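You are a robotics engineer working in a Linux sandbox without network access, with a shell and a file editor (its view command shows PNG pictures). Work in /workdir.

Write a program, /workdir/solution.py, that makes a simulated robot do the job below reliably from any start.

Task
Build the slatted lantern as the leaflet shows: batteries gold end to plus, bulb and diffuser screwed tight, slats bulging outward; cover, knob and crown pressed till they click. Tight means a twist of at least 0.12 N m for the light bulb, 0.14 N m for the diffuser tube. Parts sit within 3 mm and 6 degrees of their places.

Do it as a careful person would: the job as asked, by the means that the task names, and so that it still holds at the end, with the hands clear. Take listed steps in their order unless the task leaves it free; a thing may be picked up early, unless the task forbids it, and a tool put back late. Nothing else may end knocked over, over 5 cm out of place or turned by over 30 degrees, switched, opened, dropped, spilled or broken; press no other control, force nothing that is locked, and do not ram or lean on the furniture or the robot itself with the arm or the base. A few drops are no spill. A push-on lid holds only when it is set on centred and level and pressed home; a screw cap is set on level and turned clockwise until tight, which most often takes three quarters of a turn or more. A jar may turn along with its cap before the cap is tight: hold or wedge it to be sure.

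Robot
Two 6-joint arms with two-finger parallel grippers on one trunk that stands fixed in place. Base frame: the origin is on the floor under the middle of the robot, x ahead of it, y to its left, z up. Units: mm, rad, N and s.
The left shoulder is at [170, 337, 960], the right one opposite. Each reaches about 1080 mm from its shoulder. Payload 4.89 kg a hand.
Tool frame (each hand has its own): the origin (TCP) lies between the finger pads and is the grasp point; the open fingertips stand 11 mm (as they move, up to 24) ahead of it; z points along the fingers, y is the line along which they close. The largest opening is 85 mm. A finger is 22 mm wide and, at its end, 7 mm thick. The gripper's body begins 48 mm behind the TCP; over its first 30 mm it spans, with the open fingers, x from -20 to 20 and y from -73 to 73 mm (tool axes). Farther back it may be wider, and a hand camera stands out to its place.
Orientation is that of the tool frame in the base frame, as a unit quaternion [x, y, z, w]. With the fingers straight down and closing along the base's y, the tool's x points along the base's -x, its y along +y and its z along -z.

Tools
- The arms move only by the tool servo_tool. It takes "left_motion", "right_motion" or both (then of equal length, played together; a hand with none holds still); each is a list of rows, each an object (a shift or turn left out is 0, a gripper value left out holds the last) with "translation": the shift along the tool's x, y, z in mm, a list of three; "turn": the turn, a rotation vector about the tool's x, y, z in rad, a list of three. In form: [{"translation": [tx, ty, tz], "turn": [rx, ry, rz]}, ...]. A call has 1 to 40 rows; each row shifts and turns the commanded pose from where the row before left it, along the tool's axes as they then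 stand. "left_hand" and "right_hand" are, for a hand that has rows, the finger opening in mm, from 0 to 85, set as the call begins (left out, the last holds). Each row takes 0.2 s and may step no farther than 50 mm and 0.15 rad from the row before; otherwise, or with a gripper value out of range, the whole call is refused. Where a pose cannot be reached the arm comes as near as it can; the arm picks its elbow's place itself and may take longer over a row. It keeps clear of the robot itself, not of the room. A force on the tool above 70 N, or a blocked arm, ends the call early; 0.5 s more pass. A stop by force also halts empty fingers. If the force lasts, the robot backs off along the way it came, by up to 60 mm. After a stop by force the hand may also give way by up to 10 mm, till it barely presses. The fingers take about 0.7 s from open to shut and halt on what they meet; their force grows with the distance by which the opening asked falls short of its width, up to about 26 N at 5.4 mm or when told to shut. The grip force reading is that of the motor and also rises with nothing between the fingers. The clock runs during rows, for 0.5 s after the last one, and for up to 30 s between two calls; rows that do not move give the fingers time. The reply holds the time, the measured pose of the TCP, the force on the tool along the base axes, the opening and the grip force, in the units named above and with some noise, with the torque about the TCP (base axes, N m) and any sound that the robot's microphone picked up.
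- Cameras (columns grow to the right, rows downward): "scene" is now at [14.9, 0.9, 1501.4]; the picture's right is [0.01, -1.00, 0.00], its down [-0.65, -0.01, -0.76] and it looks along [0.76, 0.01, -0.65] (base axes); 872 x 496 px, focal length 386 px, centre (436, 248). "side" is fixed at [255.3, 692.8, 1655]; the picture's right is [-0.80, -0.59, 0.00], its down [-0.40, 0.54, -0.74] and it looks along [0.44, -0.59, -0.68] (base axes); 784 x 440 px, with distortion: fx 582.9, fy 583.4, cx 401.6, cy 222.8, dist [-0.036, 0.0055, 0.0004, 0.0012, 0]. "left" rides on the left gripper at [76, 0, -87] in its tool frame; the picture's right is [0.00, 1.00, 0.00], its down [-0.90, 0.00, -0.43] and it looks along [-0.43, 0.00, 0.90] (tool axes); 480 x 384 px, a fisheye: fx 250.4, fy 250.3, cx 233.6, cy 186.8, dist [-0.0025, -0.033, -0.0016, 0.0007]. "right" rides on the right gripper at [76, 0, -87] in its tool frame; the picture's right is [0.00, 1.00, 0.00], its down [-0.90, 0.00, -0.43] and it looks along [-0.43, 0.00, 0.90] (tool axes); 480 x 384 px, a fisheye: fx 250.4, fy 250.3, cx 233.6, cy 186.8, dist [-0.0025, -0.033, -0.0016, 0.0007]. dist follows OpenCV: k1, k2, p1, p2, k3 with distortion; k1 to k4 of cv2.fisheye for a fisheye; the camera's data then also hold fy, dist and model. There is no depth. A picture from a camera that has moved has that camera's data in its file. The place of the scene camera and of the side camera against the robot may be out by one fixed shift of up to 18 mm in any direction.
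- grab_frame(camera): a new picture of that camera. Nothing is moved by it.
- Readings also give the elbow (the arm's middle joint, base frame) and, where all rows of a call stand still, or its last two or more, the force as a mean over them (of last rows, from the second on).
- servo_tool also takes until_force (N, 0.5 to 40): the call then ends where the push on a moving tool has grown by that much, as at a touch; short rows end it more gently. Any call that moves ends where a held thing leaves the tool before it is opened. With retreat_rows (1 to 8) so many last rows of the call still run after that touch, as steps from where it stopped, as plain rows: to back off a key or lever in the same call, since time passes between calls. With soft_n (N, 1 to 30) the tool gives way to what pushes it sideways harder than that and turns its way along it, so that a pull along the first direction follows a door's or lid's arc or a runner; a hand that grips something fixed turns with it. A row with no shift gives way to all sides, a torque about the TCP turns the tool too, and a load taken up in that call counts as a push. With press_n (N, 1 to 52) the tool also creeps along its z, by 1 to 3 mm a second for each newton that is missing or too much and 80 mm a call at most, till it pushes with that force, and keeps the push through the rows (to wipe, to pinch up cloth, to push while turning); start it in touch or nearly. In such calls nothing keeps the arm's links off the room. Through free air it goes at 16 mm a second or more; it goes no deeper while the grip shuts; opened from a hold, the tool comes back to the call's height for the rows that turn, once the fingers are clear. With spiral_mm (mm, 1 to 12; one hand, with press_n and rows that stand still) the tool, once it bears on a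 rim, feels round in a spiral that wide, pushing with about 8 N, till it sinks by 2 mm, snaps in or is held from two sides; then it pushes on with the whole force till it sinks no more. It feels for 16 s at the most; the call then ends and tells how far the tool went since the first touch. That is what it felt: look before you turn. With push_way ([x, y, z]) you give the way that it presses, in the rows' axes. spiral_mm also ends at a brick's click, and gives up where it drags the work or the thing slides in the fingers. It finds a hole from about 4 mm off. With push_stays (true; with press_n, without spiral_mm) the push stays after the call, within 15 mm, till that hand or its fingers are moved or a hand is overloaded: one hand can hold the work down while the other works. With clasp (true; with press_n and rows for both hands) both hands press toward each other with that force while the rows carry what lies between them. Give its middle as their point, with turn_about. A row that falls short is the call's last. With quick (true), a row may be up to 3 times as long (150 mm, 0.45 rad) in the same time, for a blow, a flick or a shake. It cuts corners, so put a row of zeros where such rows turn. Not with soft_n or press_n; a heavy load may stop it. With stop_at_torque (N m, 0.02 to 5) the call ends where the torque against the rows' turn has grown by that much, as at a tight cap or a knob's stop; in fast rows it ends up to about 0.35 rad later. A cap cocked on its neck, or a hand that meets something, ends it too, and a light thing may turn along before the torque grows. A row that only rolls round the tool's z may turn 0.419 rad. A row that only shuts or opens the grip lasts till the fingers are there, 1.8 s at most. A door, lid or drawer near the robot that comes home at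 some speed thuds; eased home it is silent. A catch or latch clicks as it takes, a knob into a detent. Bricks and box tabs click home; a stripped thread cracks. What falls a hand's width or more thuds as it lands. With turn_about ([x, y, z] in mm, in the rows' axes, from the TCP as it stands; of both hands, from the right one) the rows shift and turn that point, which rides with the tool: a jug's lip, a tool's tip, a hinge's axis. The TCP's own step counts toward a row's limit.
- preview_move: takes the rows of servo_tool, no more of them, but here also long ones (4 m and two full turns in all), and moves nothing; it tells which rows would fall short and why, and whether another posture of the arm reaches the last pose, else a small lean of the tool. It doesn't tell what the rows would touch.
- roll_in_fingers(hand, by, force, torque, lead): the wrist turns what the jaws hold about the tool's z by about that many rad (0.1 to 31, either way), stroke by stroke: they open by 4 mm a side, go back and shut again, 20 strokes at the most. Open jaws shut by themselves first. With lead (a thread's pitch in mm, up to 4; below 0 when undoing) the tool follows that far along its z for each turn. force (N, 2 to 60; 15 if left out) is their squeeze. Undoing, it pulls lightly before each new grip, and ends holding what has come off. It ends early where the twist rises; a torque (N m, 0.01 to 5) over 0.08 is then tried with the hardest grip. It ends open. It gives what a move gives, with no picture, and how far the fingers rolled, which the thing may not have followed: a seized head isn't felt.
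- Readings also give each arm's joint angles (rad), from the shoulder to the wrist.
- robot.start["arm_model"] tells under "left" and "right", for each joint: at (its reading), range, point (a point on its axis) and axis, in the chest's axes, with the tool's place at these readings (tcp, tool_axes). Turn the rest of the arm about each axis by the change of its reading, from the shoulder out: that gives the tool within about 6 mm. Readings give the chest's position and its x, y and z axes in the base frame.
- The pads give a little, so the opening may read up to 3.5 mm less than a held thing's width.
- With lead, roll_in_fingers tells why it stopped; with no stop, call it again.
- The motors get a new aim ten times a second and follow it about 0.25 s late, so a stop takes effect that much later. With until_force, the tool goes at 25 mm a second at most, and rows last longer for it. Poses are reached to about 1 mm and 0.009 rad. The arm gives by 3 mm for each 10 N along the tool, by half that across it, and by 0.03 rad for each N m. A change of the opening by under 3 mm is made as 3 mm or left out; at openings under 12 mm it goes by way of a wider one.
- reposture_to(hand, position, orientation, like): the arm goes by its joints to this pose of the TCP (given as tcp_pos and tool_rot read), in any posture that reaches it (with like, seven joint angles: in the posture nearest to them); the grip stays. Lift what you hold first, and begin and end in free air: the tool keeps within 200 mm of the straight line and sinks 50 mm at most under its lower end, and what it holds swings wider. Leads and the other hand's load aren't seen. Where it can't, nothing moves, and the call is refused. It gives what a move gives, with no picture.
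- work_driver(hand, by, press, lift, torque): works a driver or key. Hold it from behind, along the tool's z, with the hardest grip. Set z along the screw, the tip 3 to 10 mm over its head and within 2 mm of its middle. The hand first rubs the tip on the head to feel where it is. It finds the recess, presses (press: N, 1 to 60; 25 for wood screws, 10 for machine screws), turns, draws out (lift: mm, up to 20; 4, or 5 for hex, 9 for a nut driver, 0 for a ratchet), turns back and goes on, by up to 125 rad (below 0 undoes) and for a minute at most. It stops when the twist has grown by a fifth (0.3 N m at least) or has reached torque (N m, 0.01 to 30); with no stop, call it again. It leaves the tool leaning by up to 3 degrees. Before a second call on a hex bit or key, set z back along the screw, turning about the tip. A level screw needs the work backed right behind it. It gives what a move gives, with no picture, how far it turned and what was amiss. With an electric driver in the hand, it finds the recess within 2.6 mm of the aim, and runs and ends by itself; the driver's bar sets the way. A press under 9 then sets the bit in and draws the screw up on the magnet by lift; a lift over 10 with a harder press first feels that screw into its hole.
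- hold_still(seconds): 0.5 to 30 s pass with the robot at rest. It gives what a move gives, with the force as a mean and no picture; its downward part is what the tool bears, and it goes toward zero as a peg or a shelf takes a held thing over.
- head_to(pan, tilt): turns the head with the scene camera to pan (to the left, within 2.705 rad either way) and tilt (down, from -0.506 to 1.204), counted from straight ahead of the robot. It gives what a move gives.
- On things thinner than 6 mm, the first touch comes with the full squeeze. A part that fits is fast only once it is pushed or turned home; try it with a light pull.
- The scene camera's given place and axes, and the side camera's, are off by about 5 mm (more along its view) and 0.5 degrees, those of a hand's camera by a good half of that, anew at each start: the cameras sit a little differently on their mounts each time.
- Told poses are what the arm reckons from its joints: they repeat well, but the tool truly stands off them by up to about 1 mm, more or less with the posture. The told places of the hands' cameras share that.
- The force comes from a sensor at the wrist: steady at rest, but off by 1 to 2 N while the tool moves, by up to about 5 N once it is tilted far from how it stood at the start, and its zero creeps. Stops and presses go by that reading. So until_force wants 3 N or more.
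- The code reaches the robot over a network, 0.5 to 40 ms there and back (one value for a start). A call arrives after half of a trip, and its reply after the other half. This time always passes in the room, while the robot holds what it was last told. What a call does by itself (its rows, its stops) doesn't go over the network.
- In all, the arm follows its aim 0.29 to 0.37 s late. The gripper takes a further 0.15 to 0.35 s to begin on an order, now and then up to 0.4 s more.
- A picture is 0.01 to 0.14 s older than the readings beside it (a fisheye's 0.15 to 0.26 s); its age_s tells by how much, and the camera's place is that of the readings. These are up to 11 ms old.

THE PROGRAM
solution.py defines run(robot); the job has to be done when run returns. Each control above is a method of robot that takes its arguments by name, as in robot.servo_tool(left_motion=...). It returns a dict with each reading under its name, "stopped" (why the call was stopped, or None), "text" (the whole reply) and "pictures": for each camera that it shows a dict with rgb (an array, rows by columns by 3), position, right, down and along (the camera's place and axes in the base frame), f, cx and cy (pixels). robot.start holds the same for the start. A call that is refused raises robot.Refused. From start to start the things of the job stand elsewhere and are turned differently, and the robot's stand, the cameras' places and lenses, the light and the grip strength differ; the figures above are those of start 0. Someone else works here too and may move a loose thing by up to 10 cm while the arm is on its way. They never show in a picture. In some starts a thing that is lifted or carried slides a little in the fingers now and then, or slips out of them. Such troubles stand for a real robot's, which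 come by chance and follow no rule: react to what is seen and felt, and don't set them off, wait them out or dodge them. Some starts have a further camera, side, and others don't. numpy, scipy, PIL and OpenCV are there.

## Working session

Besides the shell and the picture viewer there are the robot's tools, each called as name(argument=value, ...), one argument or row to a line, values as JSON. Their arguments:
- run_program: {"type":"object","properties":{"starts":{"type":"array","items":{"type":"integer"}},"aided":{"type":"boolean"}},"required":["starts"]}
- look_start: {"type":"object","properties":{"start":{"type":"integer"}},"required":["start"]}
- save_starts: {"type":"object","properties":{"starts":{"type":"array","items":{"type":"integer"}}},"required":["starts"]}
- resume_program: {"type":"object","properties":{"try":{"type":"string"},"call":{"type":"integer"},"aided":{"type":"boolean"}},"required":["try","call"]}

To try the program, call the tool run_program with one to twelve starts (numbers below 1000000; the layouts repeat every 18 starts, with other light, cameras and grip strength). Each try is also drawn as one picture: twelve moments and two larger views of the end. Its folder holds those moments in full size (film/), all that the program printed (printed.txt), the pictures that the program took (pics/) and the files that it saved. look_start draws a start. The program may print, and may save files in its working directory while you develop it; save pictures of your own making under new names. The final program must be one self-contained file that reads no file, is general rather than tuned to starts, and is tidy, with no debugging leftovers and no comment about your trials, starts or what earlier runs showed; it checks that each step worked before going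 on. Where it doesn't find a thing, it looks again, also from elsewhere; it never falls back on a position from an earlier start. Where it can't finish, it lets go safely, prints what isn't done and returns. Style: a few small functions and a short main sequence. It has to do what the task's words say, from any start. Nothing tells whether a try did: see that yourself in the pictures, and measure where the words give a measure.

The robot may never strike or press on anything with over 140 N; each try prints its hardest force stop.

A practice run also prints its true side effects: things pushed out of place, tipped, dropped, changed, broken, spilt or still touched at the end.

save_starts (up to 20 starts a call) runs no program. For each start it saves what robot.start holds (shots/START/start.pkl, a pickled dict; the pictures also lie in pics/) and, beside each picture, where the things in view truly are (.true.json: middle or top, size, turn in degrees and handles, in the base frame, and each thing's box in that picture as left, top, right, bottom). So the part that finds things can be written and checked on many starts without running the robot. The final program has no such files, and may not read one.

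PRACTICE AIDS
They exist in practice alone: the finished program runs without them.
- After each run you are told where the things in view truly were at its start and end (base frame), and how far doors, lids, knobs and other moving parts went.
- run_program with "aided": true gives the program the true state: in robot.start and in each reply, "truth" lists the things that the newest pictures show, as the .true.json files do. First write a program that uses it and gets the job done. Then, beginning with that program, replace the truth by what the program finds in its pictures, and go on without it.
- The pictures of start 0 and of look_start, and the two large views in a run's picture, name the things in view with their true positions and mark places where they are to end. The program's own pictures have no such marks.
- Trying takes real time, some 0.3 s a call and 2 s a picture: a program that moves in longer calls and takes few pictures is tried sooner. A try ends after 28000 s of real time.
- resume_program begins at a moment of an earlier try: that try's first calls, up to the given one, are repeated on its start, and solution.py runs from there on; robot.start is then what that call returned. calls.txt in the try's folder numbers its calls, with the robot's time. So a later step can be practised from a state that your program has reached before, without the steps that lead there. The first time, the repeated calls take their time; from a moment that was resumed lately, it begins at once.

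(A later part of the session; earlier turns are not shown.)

```bash
cd /workdir; cat src/c_job.py
```

```text
# ---------------------------------------------------------------- finding things

Loose = namedtuple('Loose', 'name shade place')
Held = namedtuple('Held', 'name shade origin spot')


class Job:
    """What is known of the table: the base, the parts on it (name and spot in its frame) and the loose parts."""

    def __init__(self, robot):
        self.robot, self.right, self.left = robot, Arm(robot, 'right'), Arm(robot, 'left')
        self.base = self.home = self.front = self.middle = self.lost = self.goal = None
        self.fitted, self.loose, self.pockets, self.tried, self.origins = [], [], [], [], {}

    def other(self, arm):
        return self.left if arm is self.right else self.right

    def missing(self, name):
        return dict(battery=2, slat=10).get(name, 1) - sum(n == name for n, _ in self.fitted)

    def obstacles(self):
        things = [(thing.name, thing.place) for thing in self.loose]
        things += [(name, joined(self.base, spot)) for name, spot in self.fitted]
        clouds = [placed(BASE_CLOUD, self.base)] + [placed(POCKET_CLOUD, pocket) for pocket in self.pockets]
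        return cKDTree(np.vstack(clouds + [placed(part_cloud(name), place) for name, place in things]))


def overview(arm, eyes):
    """Pictures of the table from on high."""
    arm.rise(1050)
    views = []
    for x, y in eyes:
        arm.move(at((x, y, 1170), 0, (0, -.25)), tip=CAMERA, opening=None if arm.held else 85, rest=3)
        views.append(arm.look())
    return views


def base_in(views, z):
    """Searches pictures for the base; gives its place, or None."""
    for outlines, yaws in ((SLOTS, np.arange(9) * PI / 45), ([PLATE], np.arange(180) * PI / 90)):
        turns = [at(TCP, a) for a in SLOT_ANGLES] if outlines is SLOTS else [at(TCP), at((-56, 0, 0), PI)]
        starts = [joined(place, turn) for _, place in search(views, outlines, (520, 1060, -260, 260), z, yaws, 2)
                  for turn in turns]
        place = best_fit(views, SLOTS + [PLATE], starts, widths=(4, 2))[1]
        if agreement(views, SLOTS, place) + agreement(views, [PLATE], place) > 1:
            return at(place[:3], nearest(place[3], 0))


def find_base(job, arm):
    for x in (570, 680, 500):
        views = overview(arm, [(x, arm.side * 130), (x + 40, arm.side * 20)])
        if job.base is not None and measure_base(job, arm, views[1]):
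            return
        place = base_in(views, TABLE if job.base is None else job.base[2])
        if place is not None:
            job.base = place
            return
    raise Trouble('the base is not to be seen')


def calibrate(job, arm):
    """Measures the base from several sides, and with it how the camera truly sits on the hand."""
    find_base(job, arm)
    views = []
    for back, z, yaw, tilt in ((40, 250, 0, (0, 0)), (10, 200, -1.4, (0, 0)), (60, 195, 0, (0, -.5)),
                               (10, 200, 1.4, (0, 0)), (10, 270, 1.4, (.3, 0))):
        arm.move(at(job.base[:3] + (-back, 0, z), yaw, tilt), rest=4)
        views.append(arm.look())
    mount, seen = arm.mount.copy(), [best_fit([view], SLOTS, around(job.base, 6))[1] for view in views]
    place = fit(views, SLOTS + [SOCKET], job.base, (0, 1, 2, 3), (12, 3, 2, 1.5, 1.5), mount, seen)
    if min(agreement([view], SLOTS, place) for view in views) < .6:
        raise Trouble('the pictures of the base do not agree')
    arm.mount, job.base = mount, place


def measure_base(job, arm, view):
    """Brings the base's place up to date from one picture; tells whether the picture shows it."""
    things = [(name, joined(job.base, spot)) for name, spot in job.fitted]
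    for name, place in things + ([(arm.held.name, joined(arm.place, arm.held.spot))] if arm.held else []):
        view.hide(placed(np.vstack(PARTS[name].shape + [circle(6, 0)]), place))
    starts = [job.base + at(TCP, turn) for turn in (0, -.06, -.12, .06)]
    share, place = best_fit([view], 2 * SLOTS + [SOCKET, DISC, PLATE], starts, widths=(6, 3, 1.5, 1.5))
    if share > .55:
        job.base = place
    return share > .55


def over_base(job, point, margin):
    x, y, _ = placed(point, inverse(job.base))
    return abs(x + 28) < 112 + margin and abs(y) < 82 + margin


def tint_of(views, points):
    return np.median([tints(view, points) for view in views], (0, 1))


def shade_at(views, name, place):
    """'pale' or 'dark' for a slat at the place, '' for another part, None if the tint there is not the part's."""
    tint = tint_of(views, placed(PARTS[name].skin, place))[:2]
    if norm(tint - PARTS[name].tint) < .13:
        return ('pale' if tint[1] > .14 else 'dark') if name == 'slat' else ''


def distinct(found):
    """The places of scored finds, the best first, without those that repeat a better one."""
    places = [place for _, place in sorted(found, key=lambda hit: -hit[0])]
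    return [place for i, place in enumerate(places) if all(norm((place - other)[:2]) > 25 for other in places[:i])]


def candidates(job, views, name, box):
    """Places at which the views show a part standing upright, the likeliest first."""
    part, z, found = PARTS[name], job.base[2] + TRAY, []
    if name == 'slat':
        hits = search_slats(views, box, z, 16)
    else:
        hits = search(views, [part.plan], box, z, np.arange(30) * PI / 30 if len(part.plan) == 4 else [0], 14)
    for score, place in hits:
        if over_base(job, place[:3], 10) or shade_at(views, name, place) is None:
            continue
        if name == 'slat':
            turned = joined(place, at((-10, 0, 0), PI))
            share, place = best_fit(views, part.shape, [place, turned], (0, 1, 3, 4), (4, 3, 2, 1.5))
        else:
            share, place = best_fit(views, part.shape, [place], (0, 1, 3), (3, 2, 1.5))
        if score * share > (.34 if name == 'slat' else .2):
            found.append((score * share, place))
    return distinct(found)


def survey(job, arm, shift=0):
    """Finds the loose parts on this arm's side of the table."""
    x, y = placed((-28, 0, 0), job.home)[:2]
    views = overview(arm, [(x - 190 + shift, y + arm.side * aside) for aside in (70, 240, 400)])
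    names = [name for name in PARTS if (name == 'slat') == (arm is job.left)]
    box = (x - 260, x + 220, *((job.base[1] + 95, y + 520) if arm is job.left else (y - 520, y + 200)))
    job.loose = [thing for thing in job.loose if thing.name not in names]
    for name in filter(job.missing, names):
        for place in candidates(job, views, name, box)[:job.missing(name)]:
            job.loose.append(Loose(name, shade_at(views, name, place), place))


def fetch(job, arm, name, shade=''):
    """Takes the nearest such part off the list of loose ones; looks for it if need be."""
    for shift in (None, 0, 90, -70):
        if shift is not None:
            survey(job, arm, shift)
        things = [thing for thing in job.loose if thing[:2] == (name, shade)]
        if things:
            chosen = min(things, key=lambda thing: norm((thing.place - job.base)[:2]))
            job.loose = [thing for thing in job.loose if thing is not chosen]
            return chosen
    job.lost = (name, shade) if name in job.origins else None
    raise Trouble(f'the {name} is not to be seen')


def measure_part(job, views, name, place):
    """The place of a loose part that is about at the place given."""
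    shape, free, starts = PARTS[name].shape, (0, 1, 3) if name in ('battery', 'cover') else (0, 1), [place]
    if len(views) == 1:
        starts = around(place, 3.5)
    if name == 'slat':
        free, starts = (0, 1, 3, 4), starts + [place + at(TCP, 0, (lean, 0)) for lean in (-.03, .03, -.06, .06)]
    elif len(views) > 1:
        free += (2,)
    place = best_fit(views, shape, starts, free, (4, 3, 1.5, 1.5))[1]
    for level in job.base[2] + vec(0, TRAY):
        if 2 in free and abs(place[2] - level) < 2:
            place = fit(views, shape, above(place, level), free[:-1], (2, 1.5))
    if agreement(views[-1:], shape, place) < .45:
        raise Trouble(f'the {name} is not where it was seen')
    return place


def gold_forward(view, place):
    """A battery's place, with its x axis toward the gold end."""
    back, front = (tint_of([view], placed(block(6, 4, 12, middle=(x, 0)), place))[0] for x in (-18, 18))
    return joined(place, at(TCP, PI * (back > front)))


# ---------------------------------------------------------------- handling things

ROUND = vec(0, .3, -.3, .6, -.6, .9, -.9, 1.2, -1.2, 1.55)
HOLE_PROBES = np.array([TCP] + [k * heading(a + k / 2) for k in (1, 2) for a in np.arange(6) * PI / 3])
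SLOT_PROBES = np.array([(x, y, 0) for y in (0, 2, -2) for x in (0, 2, -2, 4, -4, 6, -6)])


def room(obstacles, points, enough=20):
    """How far the points stay from the obstacles, up to a distance that is enough."""
    return min(obstacles.query(points, distance_upper_bound=enough)[0].min(), enough)


def grasp(arm, name, place, turn):
    """The place of the hand that grips a part, turned against it, and leant as far as the reach asks."""
    hand = arm.wound(joined(place, at(PARTS[name].hold * UP, turn)))
    return arm.leaning(hand, way=nearest(hand[3], arm.azimuth(hand), PI), margin=16)


def roomiest(job, arm, name, place, turns, opening):
    """Of the turns against a part, the one that leaves the hand most room, else the first."""
    obstacles = job.obstacles()

    def worth(turn):
        hand = arm.wound(joined(place, at(PARTS[name].hold * UP, turn)))
        return room(obstacles, placed(hand_cloud(opening), hand), 14) * (abs(hand[3] - arm.azimuth(hand)) < 2.95)
    return max(turns, key=worth)


def close_on(arm, thing, hold, width):
    """Grips a part; the hold is the place in its frame at which the hand is meant to be."""
    off = joined(inverse(arm.place), joined(thing.place, hold))
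    if off[2] < (-12.5 if on_its_side(thing.name, hold) else -3):
        raise Trouble(f'the fingers met something on the way to the {thing.name}')
    arm.grip(0)
    if abs(arm.opening - width) > 2.5:
        raise Trouble(f'the fingers did not close on the {thing.name}')
    arm.held = Held(*thing, joined(at((off[0], 0, off[2]), 0, (0, off[5])), inverse(hold)))


def pick(job, arm, thing, turns):
    """Measures a loose part from two sides, grips it with the hand turned by one of the turns, and lifts it off."""
    (name, shade, place), part = thing, PARTS[thing.name]
    opening, lift = part.width + (16 if name == 'slat' else 12), part.top + 38 - part.hold
    arm.rise()
    over = above(grasp(arm, name, place, nearest(turns[0], -place[3], PI)), max(CEILING, place[2] + part.top + 70))
    arm.move(over + at((0, 45 * np.sign(arm.root[1] - over[1]), 0)), opening=opening, rest=3)
    view = arm.look()
    place = measure_part(job, [view], name, place)
    if name == 'battery':
        place = gold_forward(view, place)
    elif name not in ('cover', 'slat'):
        place[3] = arm.azimuth(place) if arm.spare(place + at(part.hold * UP)) < 25 else 0
    turn = roomiest(job, arm, name, place, turns, opening)
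    arm.move(above(grasp(arm, name, place, turn), arm.aim[2]))
    arm.settle(grasp(arm, name, place, turn) + at(attitude(place).apply(lift * UP)))
    place = measure_part(job, [view, arm.look()], name, place)
    up = attitude(place).apply(UP)
    arm.settle(grasp(arm, name, place, turn) + at((lift - 8) * up))
    arm.shift((8 - lift) * up, step=5, rest=1, until_force=8)
    close_on(arm, Loose(name, shade, place), at(part.hold * UP, turn), part.width)
    arm.shift(part.hover * up, step=8)


def take(job, arm, name, turns, shade=''):
    """Gets such a part into the hand, unless it is there already."""
    if not arm.held:
        pick(job, arm, fetch(job, arm, name, shade), turns)
        job.origins[name] = arm.held.origin


def hand_for(arm, goal):
    """The place to take the held part's underside to, as a tip, so that the part stands as the goal says."""
    return arm.wound(joined(goal, inverse(at(TCP, arm.held.spot[3], arm.held.spot[4:]))))


def route(job, obstacles, start, end):
    """Points from start to end that keep away from what is taller than both, and from the table's edge."""
    (x0, y0), (x1, y1) = np.minimum(start, end)[:2] - 140, np.maximum(start, end)[:2] + 140
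    nodes = cKDTree(grid((x0, x1, y0, y1), 0, 6)[..., :2].reshape(-1, 2))
    tall = obstacles.data[obstacles.data[:, 2] > max(start[2], end[2]) - 20, :2]
    free = cKDTree(np.vstack([tall, (0, 0)])).query(nodes.data, distance_upper_bound=80)[0]
    cost = 1 + (40 / np.maximum(free, 12)) ** 6 + ((nodes.data[:, 0] - job.middle) / 100) ** 2
    first, node = nodes.query([end[:2], start[:2]])[1]
    before = dijkstra(nodes.sparse_distance_matrix(nodes, 14).tocsr().multiply(cost), True, first, True)[1]
    points = []
    while node != first:
        node = before[node]
        points.append(nodes.data[node])
    return points[1:-1:2] + [end[:2]]


def carry(job, arm, goal):
    """Takes the held part to over the goal, round tall things and no higher than the rest asks for."""
    name, _, _, spot = arm.held
    obstacles, middle = job.obstacles(), part_cloud(name).mean(0) * [1, 1, 0]
    tip = placed(middle, spot)
    start, end = joined(arm.aim, at(tip)), hand_for(arm, joined(goal, at(middle)))
    path = [at(vec(xy, 0), start[3], end[4:]) for xy in [start[:2]] + route(job, obstacles, start, end)]
    path += list(np.linspace(path[-1], above(end, 0), int(abs(end[3] - start[3]) / .13) + 2)[1:])
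    points = placed(part_cloud(name), spot)
    points = np.vstack([hand_cloud(round(arm.opening)), points, points - (PARTS[name].hover - 12) * UP])
    z, places = start[2] if name != 'slat' else max(start[2], end[2]), [start]
    for place in path:
        while room(obstacles, placed(points[::3] - tip, above(place, z)), 8) < 8:
            z += 4
        places += [above(places[-1], z)] * int(z > places[-1][2]) + [above(place, z)]
    arm.move(*places[1:], above(end, max(z, end[2])), tip=tip, step=28, rest=3)


def bring(job, arm, spot):
    """Brings the held part to over its spot on the base, by what the camera shows; gives the place for the rim."""
    part, tip = PARTS[arm.held.name], arm.held.spot[:3]
    job.goal, over = spot, above(spot, part.rim + part.hover)
    for _ in range(3):
        carry(job, arm, joined(job.base, over))
        if measure_base(job, arm, arm.look()):
            arm.move(above(hand_for(arm, joined(job.base, spot)), placed(tip, arm.aim)[2]), tip=tip)
            arm.settle(hand_for(arm, joined(job.base, over)), tip)
            if measure_base(job, arm, arm.look()):
                return hand_for(arm, joined(job.base, above(spot, part.rim)))
        find_base(job, arm)
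    raise Trouble('the base is not to be made out from close by')


def dip(arm, place, depth, force, height=None):
    """Lowers the held part gently from a height over a place until it touches; gives the point that it gets to."""
    tip, height = arm.held.spot[:3], height or PARTS[arm.held.name].hover
    arm.settle(place + at(height * UP), tip)
    arm.shift(-(height + depth) * UP, step=.5 if height < 5 else .8, until_force=force)
< truncated lines 311-606 >
...tch in LYING[name].pitches if name in LYING else [0]:
        rest = at(TCP, 0, (pitch, 0))
        rest = joined(rest, at(-np.vstack(fallen_shape(name, rest)).mean(0)))
        shape = [placed(body, rest) for body in fallen_shape(name, rest)]
        for view in views:
            for _, hit in search([view], [np.vstack(shape) * [1, 1, 0]], box, job.base[2] + 22, yaws, 150, 2):
                if likeness([view], name, shade, joined(hit, rest)) > .5:
                    share, hit = best_fit([view], shape, [hit], widths=(3, 2))
                    ray = (view.eye - hit[:3]) / (view.eye[2] - hit[2])
                    starts = [joined(hit + at(rise * ray), rest) for rise in (0, -10, 10, -20, 20)]
                    found.append((share * max(likeness(views, name, shade, start) for start in starts), starts))
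    return [starts for _, starts in sorted(found, key=lambda hit: -hit[0])[:20]]


def standing_starts(job, name):
    """Where a lost part may have come down upright: where it came from or was to go, or in a pocket of the rack."""
    seats = [job.origins[name]] + ([] if job.goal is None else [joined(job.base, job.goal)])
    seats += job.pockets * (name == 'slat')
    leans = [at(TCP, 0, (lean, 0)) for lean in (0, .05, -.05, .1, -.1, .3, -.3)]
    return [[joined(at(seat[:3], seat[3]), lean) for lean in leans] for seat in seats]


def tube_starts(job, views, box):
    """Where the views show the rim of a tube that stands on the table or on the base, and may lean."""
    part = PARTS['tube']
    hits = [hit for z in (0, 18, 36) for _, hit in search(views, [part.plan], box, job.base[2] + z, count=2)]
    leans = [joined(at(part.top * UP, 0, lean[:2]), at(-part.top * UP)) for lean in around(at(TCP), .15)]
    return [[joined(hit, lean) for lean in leans] for hit in hits]


def find_fallen(job, views, name, shade, box):
    """The places at which the views may show a lost part, the likeliest first."""
    known = [thing.place for thing in job.loose if thing.name == name]
    known += [joined(job.base, spot) for other, spot in job.fitted if other == name]
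    standing, found = standing_starts(job, name) + (tube_starts(job, views, box) if name == 'tube' else []), []
    for i, starts in enumerate(standing + fallen_starts(job, views, name, shade, box)):
        share, place = fit_fallen(views, name, starts)
        middle = placed(np.vstack(fallen_shape(name, place)).mean(0), place)
        buried = over_base(job, middle, -8) and middle[2] < job.base[2] + 21
        if not buried and all(norm((place - other)[:3]) > 14 for other in known):
            found.append((share * likeness(views, name, shade, place) + .1 * (i < len(standing)), place))
    return distinct([hit for hit in found if hit[0] > .42])


@lru_cache(None)
def across(name, z, spin, turn):
    """The hold across a long part at a height, and the width there. Unturned, the camera is toward its foot."""
    hold = joined(joined(at(z * UP, spin), ACROSS), at(TCP, turn))
    x, y, _ = placed(cloud(LYING[name].shape), inverse(hold)).T
    low, high = y[abs(x) < 10].min(), y[abs(x) < 10].max()
    return joined(hold, at((0, (low + high) / 2, 10))), high - low


def holds(name, place):
    """The holds by which a fallen part can be taken, each with the width there."""
    part = PARTS[name]
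    if on_its_side(name, place):
        spins = (0, PI) if name == 'slat' else (0, PI, .3, -.3, PI + .3, PI - .3)
        return [across(name, z, spin, turn) for z in LYING[name].grips for spin in spins for turn in (0, PI)]
    if name not in ('battery', 'cover'):
        return [(at(part.hold * UP, turn), part.width) for turn in np.arange(1 if name == 'slat' else 12) * PI / 6]
    ways = (0, part.width, (0, 10, -10, 20, -20)), (PI / 2, np.ptp(part.plan[:, 0]), (0, 6, -6))
    return [(joined(at(TCP, turn + quarter), at((x, 0, part.hold))), width)
            for quarter, width, shifts in ways for x in shifts for turn in (0, PI)]


def reaching(arm, place, hold):
    return arm.leaning(arm.wound(joined(place, hold)), margin=14)


def best_hold(job, arm, name, place):
    """The hold that leaves the hand most room, with its width, or None. Holds like those tried come last."""
    obstacles, ranked = job.obstacles(), []
    for rank, (hold, width) in enumerate(holds(name, place)):
        with suppress(Trouble):
            hand, points = reaching(arm, place, hold), hand_cloud(round(width) + 8)
            tips, body = points[points[:, 2] < 0], points[points[:, 2] >= 0]
            free = min(room(obstacles, placed(body + lift * UP, hand), 8) for lift in (6, 45))
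            blocked = sum(room(obstacles, placed(tips + lift * UP, hand), 3) < 2.2 for lift in range(3, 25, 3))
            again = sum(norm(hold[:3] - old[:3]) < 3 and (name in LYING or hold[3] == old[3]) for old in job.tried)
            if free > 2.2 and norm(hand[4:]) < .8 and abs(hand[3] - arm.azimuth(hand)) < 2.95:
                ranked.append((.5 * free - blocked - 8 * norm(hand[4:]) ** 2 - 3 * again - .02 * rank, hold, width))
    return max(ranked, key=lambda choice: choice[0])[1:] if ranked else None


def look_closer(arm, views, name, place, hand):
    """Takes the hand to near a fallen part and adds two views on the way; gives the part's place, or None."""
    side, back = attitude(hand).apply([(0, 1, 0), UP])
    arm.rise(1010)
    arm.move(above(hand + at(50 * back + 60 * side), 1010), rest=3)
    views.append(arm.look())
    arm.move(above(hand + at(70 * back), 1010))
    arm.settle(hand + at(50 * back))
    views.append(arm.look())
    flipped = [joined(place, at(z * UP, 0, (PI, 0))) for z in (132, 143) if name == 'slat' and on_its_side(name, place)]
    place = fit_fallen(views[-4:], name, around(place, 3) + flipped)[1]
    if agreement(views[-2:], fallen_shape(name, place), place) > .5:
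        return place


def drag_free(job, arm, place, hold):
    """Draws a slat that lies hemmed in toward the open, with the fingertips on its face."""
    point, obstacles = placed(hold[:3] * [1, 0, 1], place), job.obstacles()
    hand, face = joined(at(point, arm.aim[3], arm.aim[4:]), at(-FINGERTIPS)), placed(part_cloud('slat'), place)[::9]
    walls = cKDTree(obstacles.data[obstacles.data[:, 2] > point[2] - 1, :2])

    def worth(way):
        end, midway = (walls.query((face + share * way)[:, :2])[0] for share in (1, .5))
        free = np.minimum(end, 20) + np.minimum(midway, 3)
        clear = room(obstacles, placed(hand_cloud(0) + 8 * UP, hand) + way, 4)
        reach = min(arm.spare(hand + at(way)), 6)
        return free.mean() + 3 * (clear + reach) - ((point[0] + way[0] - job.middle) / 80) ** 2

    arm.grip(0)
    arm.settle(hand + at(12 * UP))
    arm.shift(-16 * UP, step=1.5, until_force=4)
    if arm.stopped:
        arm.shift(max([24 * heading(a) for a in np.arange(12) * PI / 6], key=worth), step=2, press_n=5)
    arm.shift(30 * UP, step=8)


def grab(job, arm, views, thing):
    """Grips a part that lies anyhow. Tells whether it is there, with room for the hand."""
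    name, shade, place = thing
    for _ in range(2):
        choice, before = best_hold(job, arm, name, place), place
        if choice is None:
            return False
        hold, width = choice
        arm.grip(max(width + 8, 20))
        place = look_closer(arm, views, name, place, reaching(arm, place, hold))
        if place is None:
            return False
        if norm(placed(hold[:3], place) - placed(hold[:3], before)) < 8 and norm((place - before)[:3]) < 60:
            break
    else:
        return False
    hand = reaching(arm, place, hold)
    back = attitude(hand).apply(UP)
    arm.settle(hand + at(40 * back))
    arm.shift(-40 * back, step=1.5, rest=1, until_force=4)
    job.tried.append(hold)
    try:
        close_on(arm, Loose(name, shade, place), hold, width)
    except Trouble:
        arm.shift(30 * back, opening=max(width + 8, 20), step=6)
        if name == 'slat' and on_its_side(name, place):
            drag_free(job, arm, place, hold)
        raise
    arm.shift(40 * back, step=6)
    return True


def hand_over(giver, taker, choices):
    """Passes the held part on in the air, by the hold that keeps the hands apart and twists the wrists least."""
    name, shade, origin, spot = giver.held
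    own = cKDTree(placed(hand_cloud(round(giver.opening)), inverse(spot)))

    def giving(hold):
        backs = attitude(spot).inv().apply(UP), attitude(hold).apply(UP)
        R = Rot.align_vectors([(0, giver.side, 1), (0, taker.side, 1)], backs)[0]
        return giver.wound(joined(as_place(MEETING - R.apply(hold[:3]), R), inverse(spot)))

    def worth(choice):
        return room(own, placed(hand_cloud(60), choice[0])) - 9 * abs(giving(choice[0])[3])

    hold, width = max(choices, key=worth)
    giver.settle(giving(hold))
    place, leaving = joined(giver.place, spot), taker
    hand = taker.wound(joined(place, hold))
    back = attitude(hand).apply(UP)
    taker.move(hand + at(150 * back), opening=min(width + 24, 85))
    taker.settle(hand + at(60 * back))
    taker.shift(-60 * back, step=4, rest=1, until_force=8)
    try:
        close_on(taker, Loose(name, shade, place), hold, width)
        taker.held = taker.held._replace(origin=joined(joined(origin, inverse(spot)) + at(20 * UP), taker.held.spot))
        leaving, giver.held = giver, None
    finally:
        leaving.grip(min(width + 45, 85))
        leaving.shift(attitude(leaving.aim).apply(170 * UP), step=15)


def measure_held(arm, helper):
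    """Shows the held slat's face to the other hand's camera, to learn how it sits in the fingers."""
    arm.settle(at(arm.aim[:3], 0, arm.aim[4:]))
    view, spot = helper.look(), arm.held.spot
    view.eye, view.axes = placed(view.eye, inverse(arm.place)), attitude(arm.place).inv().as_matrix() @ view.axes
    for body in hand_bodies(arm.opening):
        view.hide(body)
    starts = [joined(at((x, 0, 0), 0, (0, lean)), spot) for x in (0, 4, -4) for lean in (0, .07, -.07, .14, -.14)]
    share, spot = best_fit([view], [blade()], starts, (0, 2, 5))
    if share > .5:
        arm.held = arm.held._replace(spot=spot)


def set_upright(job, arm):
    """Changes the hold across a long part for the usual one, with the help of the other hand."""
    name, helper, hold = arm.held.name, job.other(arm), inverse(arm.held.spot)
    ahead, _, back = attitude(hold).as_matrix().T
    spin, turn = np.arctan2(-back[0], back[1]), PI * (ahead[2] < 0)
    spin = nearest(0, spin, PI) if name == 'slat' else spin
    z = hold[2] + (45 if hold[2] < 45 else -46)
    arm.move(above(arm.aim, MEETING[2]), step=10)
    hand_over(arm, helper, [across(name, z, spin + k * PI / 2, turn) for k in (-1, 1)])
    turns = [0] if name == 'slat' else [spin, spin + PI]
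    hand_over(helper, arm, [(at(PARTS[name].hold * UP, a), PARTS[name].width) for a in turns])
    arm.held = arm.held._replace(origin=job.origins[name])
    if name == 'slat':
        measure_held(arm, helper)
    helper.park()
    arm.move(at(MEETING))


def retrieve(job, arm):
    """Looks for the lost part. A long one ends upright in the hand, a flat one where it came from."""
    (name, shade), (x, y) = job.lost, placed((-28, 0, 0), job.base)[:2]
    eyes = (-200, 260), (-200, 60), (-80, 0), (-80, 200)
    views = overview(arm, [(x + ahead, y + arm.side * aside) for ahead, aside in eyes])
    places = find_fallen(job, views, name, shade, (x - 240, x + 260, *sorted(y + arm.side * vec(-200, 500))))
    if not any(grab(job, arm, list(views), Loose(name, shade, place)) for place in places[:3]):
        survey(job, arm)
    elif name not in LYING:
        arm.held = arm.held._replace(origin=job.origins[name])
        put_back(job, arm)
        job.loose.append(Loose(name, shade, job.origins[name]))
    elif on_its_side(name, arm.held.spot):
        set_upright(job, arm)
    job.lost, job.goal, job.tried = None, None, []


def free_hands(job, arm):
    for hand in arm, job.other(arm):
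        put_back(job, hand)
    job.other(arm).park()


def recover(job, arm):
    """Frees the hands and looks at the table anew."""
    free_hands(job, arm)
    if job.home is not None:
        find_base(job, arm)
        retrieve(job, arm) if job.lost else survey(job, arm)


def attempt(job, arm, step, *details):
    """Does a step; after trouble it recovers and tries again."""
    job.goal = None
    for failures in range(10):
        try:
            if failures:
                recover(job, arm)
            return step(job, *details)
        except (Trouble, job.robot.Refused) as trouble:
            print(f'{step.__name__}: {trouble}')
    raise Trouble(f'{step.__name__} did not work')


# ---------------------------------------------------------------- the job

def look_over(job):
    """Finds the base and the parts with each hand's camera."""
    job.right.park()
    attempt(job, job.left, calibrate, job.left)
    job.home = job.base
    survey(job, job.left)
    job.pockets = [thing.place for thing in job.loose]
    job.left.park()
    attempt(job, job.right, calibrate, job.right)
    survey(job, job.right)
    xs = [thing.place[0] for thing in job.loose] or [job.base[0]]
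    job.front, job.middle = min(xs), np.mean(xs)


def fit_slats(job):
    """Pale before dark. A slat that cannot be had waits until the others, which may be in its way, are in."""
    slots = [(shade, angle) for shade, angles in (('pale', SLOT_ANGLES[0::2]), ('dark', SLOT_ANGLES[1::2]))
             for angle in sorted(angles, key=lambda a: job.right.spare(joined(job.base, slat_spot(a))))]
    waiting = []
    for slot in slots:
        try:
            attempt(job, job.left, fit_slat, *slot)
        except Trouble:
            free_hands(job, job.left)
            job.lost = None
            waiting.append(slot)
            if len(waiting) > 2:
                raise
    for slot in waiting:
        attempt(job, job.left, fit_slat, *slot)


def build(job):
    right, left = job.right, job.left
    look_over(job)
    attempt(job, right, draw_near, [(right, at(vec(xy, 85))) for xy in BAYS + [SHAFT]])
    for bay in BAYS:
        attempt(job, right, fit_battery, bay)
    attempt(job, right, fit_cap, 'knob', SHAFT)
    attempt(job, right, fit_cap, 'cover', HOLDER)
    slat_grips = [(left, slat_spot(a) + at(169 * UP)) for a in SLOT_ANGLES]
    attempt(job, right, draw_near, [(right, at(228 * UP))] + slat_grips)
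    for step in (fit_ring, fit_bulb, fit_tube):
        attempt(job, right, step)
    right.park()
    fit_slats(job)
    left.park()
    attempt(job, right, fit_crown)
    right.park()


def run(robot):
    job = Job(robot)
    try:
        build(job)
    except (Trouble, robot.Refused) as trouble:
        print(f'Not done: {trouble}. Missing:', [name for name in PARTS if job.missing(name)])
        for arm in job.right, job.left:
            with suppress(Trouble, robot.Refused):
                put_back(job, arm)
                arm.park()
```

```bash
cd /workdir; sed -n 300,612p src/c_job.py
```

```text
            if measure_base(job, arm, arm.look()):
                return hand_for(arm, joined(job.base, above(spot, part.rim)))
        find_base(job, arm)
    raise Trouble('the base is not to be made out from close by')


def dip(arm, place, depth, force, height=None):
    """Lowers the held part gently from a height over a place until it touches; gives the point that it gets to."""
    tip, height = arm.held.spot[:3], height or PARTS[arm.held.name].hover
    arm.settle(place + at(height * UP), tip)
    arm.shift(-(height + depth) * UP, step=.5 if height < 5 else .8, until_force=force)
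    return placed(tip, arm.place)


def feel_in(arm, place, depth, force, probes):
    """Feels for the rim at a place, then for the way in; tells whether the held part went in by about a depth."""
    rim = dip(arm, place + at(attitude(place).apply((0, 6, 0))), 8, 3.5)[2]
    if not arm.stopped:
        raise Trouble(f'the {arm.held.name} does not meet its mount')
    arm.shift(3 * UP)
    for probe in probes:
        point = placed(probe, place)
        for _ in range(3):
            point = dip(arm, at(vec(point[:2], rim), place[3], place[4:]), 6, force, 2.5)
            if not arm.stopped:
                arm.shift((rim - depth - 3 - point[2]) * UP, step=1.2, until_force=4)
            sunk = rim - placed(arm.held.spot[:3], arm.place)[2]
            if sunk > max(.62 * depth, depth - 3.5):
                return True
            arm.shift((sunk + 2.5) * UP, step=4)
            if sunk < -1.8:
                return False
            if sunk < .9:
                break
    return False


def insert(job, arm, spot, depth, force, probes):
    """Brings the held part to its spot and lowers it into its mount."""
    for _ in range(4):
        if feel_in(arm, bring(job, arm, spot), depth, force, probes):
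            return
        arm.shift(10 * UP, step=8)
    raise Trouble(f'the {arm.held.name} does not go onto its mount')


def let_go(arm, gap):
    part, arm.held = PARTS[arm.held.name], None
    arm.grip(max(arm.opening + gap, 15))
    arm.shift((part.top - part.hold + 40) * UP, step=15)


def press(arm, point, force):
    """Presses on a point with shut fingers; gives how far over it they end."""
    arm.grip(0)
    arm.settle(at(point + 14 * UP, arm.aim[3]), FINGERTIPS)
    arm.shift(-(16 + force * .4) * UP, step=1.5, until_force=force)
    height = (placed(FINGERTIPS, arm.place) - point)[2]
    arm.shift((14 - height) * UP, step=8)
    return height


def top_error(job, arm, name, spot, aside=0):
    """Touches the top of a part that has been let go, so far aside of its middle; gives by how much it is off."""
    top = placed(PARTS[name].top * UP, joined(job.base, spot))
    return abs(press(arm, top + aside * heading(arm.aim[3] + PI / 2), 4))


def release(job, arm, spot, gap, aside=0):
    """Lets the held part go in its mount, and feels that it stands there."""
    name, shade = arm.held[:2]
    let_go(arm, gap)
    if top_error(job, arm, name, spot, aside) > 4:
        job.lost = name, shade
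        raise Trouble(f'the {name} does not stand in its place')


def click_home(job, arm, place, gap=7):
    """Lets the held part go and presses it until it clicks; takes it up again if it does not."""
    held, part, clicks = arm.held, PARTS[arm.held.name], arm.clicks
    let_go(arm, gap)
    for force in (16, 26, 36):
        press(arm, placed(part.top * UP, place), force)
        if arm.clicks > clicks:
            return
    pick(job, arm, Loose(held.name, '', place + at((part.rim - part.seat) / 2 * UP)), [-held.spot[3]])
    arm.held = arm.held._replace(origin=held.origin)
    raise Trouble(f'the {held.name} did not click')


def tighten(arm, opening):
    """Twists what stands between the fingers, bearing down so that the base does not turn along; gives the twist."""
    arm.move(at(arm.aim[:3], arm.azimuth(arm.aim) + .5))
    arm.grip(0)
    slack = arm.twist
    arm.servo([at(TCP)] * 5 + [at(TCP, -.03)] * 35, press_n=12, stop_at_torque=.2)
    twist = abs(arm.twist - slack)
    arm.grip(opening)
    return twist


def screw(job, arm, name, lead, aside):
    """Takes a new grip on the held part and turns it until it is tight, then feels by its top that it is home."""
    part, arm.held = PARTS[name], None
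    arm.grip(part.width + 20)
    arm.settle(at(placed((part.seat + 6 + part.hold) * UP, job.base), arm.aim[3]))
    for _ in range(4):
        arm.read(job.robot.roll_in_fingers(hand=arm.name, by=16, force=20, torque=.08, lead=lead))
        arm.aim = arm.place
        if arm.stopped and tighten(arm, part.width + 14) > .17:
            arm.shift(50 * UP, step=15)
            if top_error(job, arm, name, at(part.seat * UP), aside) < 3:
                return
            break
    raise Trouble(f'the {name} does not screw home')


# ---------------------------------------------------------------- the steps

def side_on(job, name, xy):
    """The hand's yaw, in the base's frame, for the work at the battery end."""
    yaws = sorted((PI / 2, -PI / 2), key=lambda yaw: -np.sin(job.base[3] + yaw))
    return roomiest(job, job.right, name, joined(job.base, at(vec(xy, PARTS[name].rim + 12))), yaws, 40)


def fit_battery(job, bay):
    arm, spot = job.right, at(vec(bay, PARTS['battery'].seat), -PI / 2)
    take(job, arm, 'battery', [side_on(job, 'battery', bay) - spot[3]])
    dip(arm, bring(job, arm, spot), 12, 4)
    click_home(job, arm, joined(job.base, spot), 5)
    job.fitted.append(('battery', spot))


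def fit_cap(job, name, xy):
    arm = job.right
    take(job, arm, name, ROUND if name == 'knob' else (0, PI))
    spot = at(vec(xy, PARTS[name].seat), side_on(job, name, xy) + arm.held.spot[3])
    insert(job, arm, spot, 10.5, 7, .9 * HOLE_PROBES)
    click_home(job, arm, joined(job.base, spot))
    job.fitted.append((name, spot))


def take_for_axis(job, name, yaw=None):
    """Picks up a round part; gives its spot on the lantern's axis for a yaw of the hand."""
    arm = job.right
    take(job, arm, name, ROUND)
    return at(PARTS[name].seat * UP, (arm.aim[3] if yaw is None else yaw) + arm.held.spot[3] - job.base[3])


def fit_ring(job):
    spot = take_for_axis(job, 'ring')
    insert(job, job.right, spot, 18, 5, 1.2 * HOLE_PROBES)
    release(job, job.right, spot, 7, 24)
    job.fitted.append(('ring', spot))


def fit_bulb(job):
    arm = job.right
    spot = take_for_axis(job, 'bulb', arm.azimuth(job.base) + 2.6)
    insert(job, arm, spot, 7.5, 7, .9 * HOLE_PROBES)
    arm.servo([at(TCP, -.2)] * 25, press_n=6)
    screw(job, arm, 'bulb', 2.8, 0)
    job.fitted.append(('bulb', spot))


def fit_tube(job):
    arm, spot = job.right, take_for_axis(job, 'tube')
    insert(job, arm, spot, 17.5, 5, 1.3 * HOLE_PROBES)
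    screw(job, arm, 'tube', 3, 26.5)
    job.fitted.append(('tube', spot))


def slat_spot(angle):
    return at(51.9 * heading(angle) + PARTS['slat'].seat * UP, angle + PI)


def fit_slat(job, shade, angle):
    arm, spot = job.left, slat_spot(angle)
    take(job, arm, 'slat', [0], shade)
    insert(job, arm, spot, 16, 4, SLOT_PROBES)
    release(job, arm, spot, 11)
    job.fitted.append(('slat', spot))


def tube_top(job, arm):
    """The place of the fitted tube, by its upper end."""
    part, views = PARTS['tube'], []
    place = joined(job.base, at(part.seat * UP))
    arm.rise(1000)
    for aside in (-50, 0):
        arm.move(at(place[:3] + (0, aside, part.top + 70)), opening=85, rest=3)
        views.append(arm.look())
    share, place = best_fit(views, part.shape[:2], around(place, 3), (0, 1, 2), (3, 2, 1.5))
    if share < .5 or not measure_base(job, arm, views[1]):
        raise Trouble('the tube is not where it was')
    return place


def fit_crown(job):
    arm, part = job.right, PARTS['crown']
    axis, base = tube_top(job, arm), job.base
    spot = take_for_axis(job, 'crown')
    place = bring(job, arm, spot)
    if norm((job.base - base)[:2]) < 4:
        place[:2] = axis[:2]
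    dip(arm, place, 8, 4)
    click_home(job, arm, at(vec(place[:2], base[2] + part.seat)), 12)
    job.fitted.append(('crown', spot))


def within_reach(job, base, spots):
    """Whether the arms reach all these places of the TCP in the base's frame, with the fingers straight down."""
    places = [(arm, arm.wound(joined(base, spot))) for arm, spot in spots]
    return all(arm.spare(place) > 12 and (arm is job.right or abs(place[3] - arm.azimuth(place)) < 2.98)
               for arm, place in places)


def draw_near(job, spots):
    """Draws the base toward the robot by its neck, as far as it takes to reach the spots."""
    arm = job.right
    if within_reach(job, job.base, spots):
        return
    goal = at(job.base[:3], nearest(0, job.base[3], PI / 5))
    while not within_reach(job, goal, spots) and placed((-28, 0, 0), goal)[0] > job.front - 50:
        goal[0] -= 4
    neck = 76 * UP
    arm.rise()
    arm.move(arm.leaning(at(job.base[:3] + neck, arm.azimuth(job.base))) + at(120 * UP), opening=46, rest=3)
    if not measure_base(job, arm, arm.look()):
        raise Trouble('the base is not where it was seen')
    arm.settle(arm.leaning(at(job.base[:3] + neck, arm.azimuth(job.base)), margin=16) + at(28 * UP))
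    arm.shift(-28 * UP, step=5, rest=1, until_force=8)
    arm.grip(0)
    if abs(arm.opening - 26) > 2.5:
        raise Trouble('the fingers did not close on the socket')
    arm.move(joined(goal, joined(inverse(job.base), arm.aim)), step=8, rest=2)
    arm.grip(46)
    job.base = goal
    arm.move(arm.aim + at(100 * UP), rest=3)
    if not measure_base(job, arm, arm.look()):
        find_base(job, arm)


# ---------------------------------------------------------------- after trouble

ACROSS = as_place(TCP, Rot.from_matrix([[0, 1, 0], [0, 0, 1], [1, 0, 0]]))
MEETING = vec(640, 0, 1070)


def put_back(job, arm):
    """Sets what the hand holds down where it came from, and takes the hand clear. Notes a part that may have fallen."""
    held, arm.aim = arm.held, arm.place
    try:
        if held and arm.opening > 3 and 'left the tool' not in arm.stopped:
            arm.shift(24 * UP, step=10)
            carry(job, arm, held.origin + at(36 * UP))
            arm.settle(hand_for(arm, held.origin + at(36 * UP)), held.spot[:3])
            arm.shift(-48 * UP, step=1.2, until_force=4)
            held = held if held.name in LYING else None
    finally:
        arm.held, job.lost = None, held[:2] if held else job.lost
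    arm.grip(min(arm.opening + 8, 85))
    arm.rise()


def on_its_side(name, place):
    return name in LYING and norm(place[4:]) > .7


def fallen_shape(name, place):
    return LYING[name].shape if on_its_side(name, place) else PARTS[name].shape


def unrolled(place, pivot, axis, up):
    """The place, rolled about an axis of its own until another points upward."""
    R = Rot.align_vectors([attitude(place).apply(axis), UP], [axis, up], [1e3, 1])[0]
    return as_place(placed(pivot, place) - R.apply(pivot), R)


def fit_fallen(views, name, starts):
    """Fits a part in any attitude. A roll about its axis counts only where the views bear it out."""
    shape = fallen_shape(name, starts[0])
    share, place = best_fit(views, shape, starts, range(6))
    if name == 'battery':
        return share, unrolled(place, 7 * UP, heading(0), UP)
    if not on_its_side(name, place):
        return share, place if name in ('cover', 'slat') else at(place[:3], starts[0][3], place[4:])
    face = vec(0, np.sign(attitude(place).apply((0, 1, 0))[2]), 0)
    level = unrolled(place, vec(-10 * (name == 'slat'), 0, 66), UP, face)
    level = best_fit(views, shape, [level], (0, 1, 2, 4, 5), (2, 1.5))
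    return level if name != 'slat' or level[0] > share - .04 else (share, place)


def likeness(views, name, shade, place):
    """The share of a fallen part's skin that has its tint."""
    if not shade:
        skin = placed(PARTS[name].skin, place)
        return np.mean([norm(tints(view, skin)[:, :2] - PARTS[name].tint) < .13 for view in views])
    skin = placed([(-4, 0, z) for z in range(5 if on_its_side(name, place) else 80, 136, 5)], place)
    red, yellow, _ = np.vstack([tints(view, skin) for view in views]).T
    return np.mean((red > .04) & (abs(yellow - red - SHADES[shade]) < .05))


def fallen_starts(job, views, name, shade, box):
    """Where single views show the outline of a fallen part: for each, places along the line of sight."""
    yaws, found = [0] if name in ('knob', 'ring', 'crown') else np.arange(72) * PI / 36, []
    for pitch in LYING[name].pitches if name in LYING else [0]:
        rest = at(TCP, 0, (pitch, 0))
        rest = joined(rest, at(-np.vstack(fallen_shape(name, rest)).mean(0)))
        shape = [placed(body, rest) for body in fallen_shape(name, rest)]
        for view in views:
            for _, hit in search([view], [np.vstack(shape) * [1, 1, 0]], box, job.base[2] + 22, yaws, 150, 2):
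                if likeness([view], name, shade, joined(hit, rest)) > .5:
```

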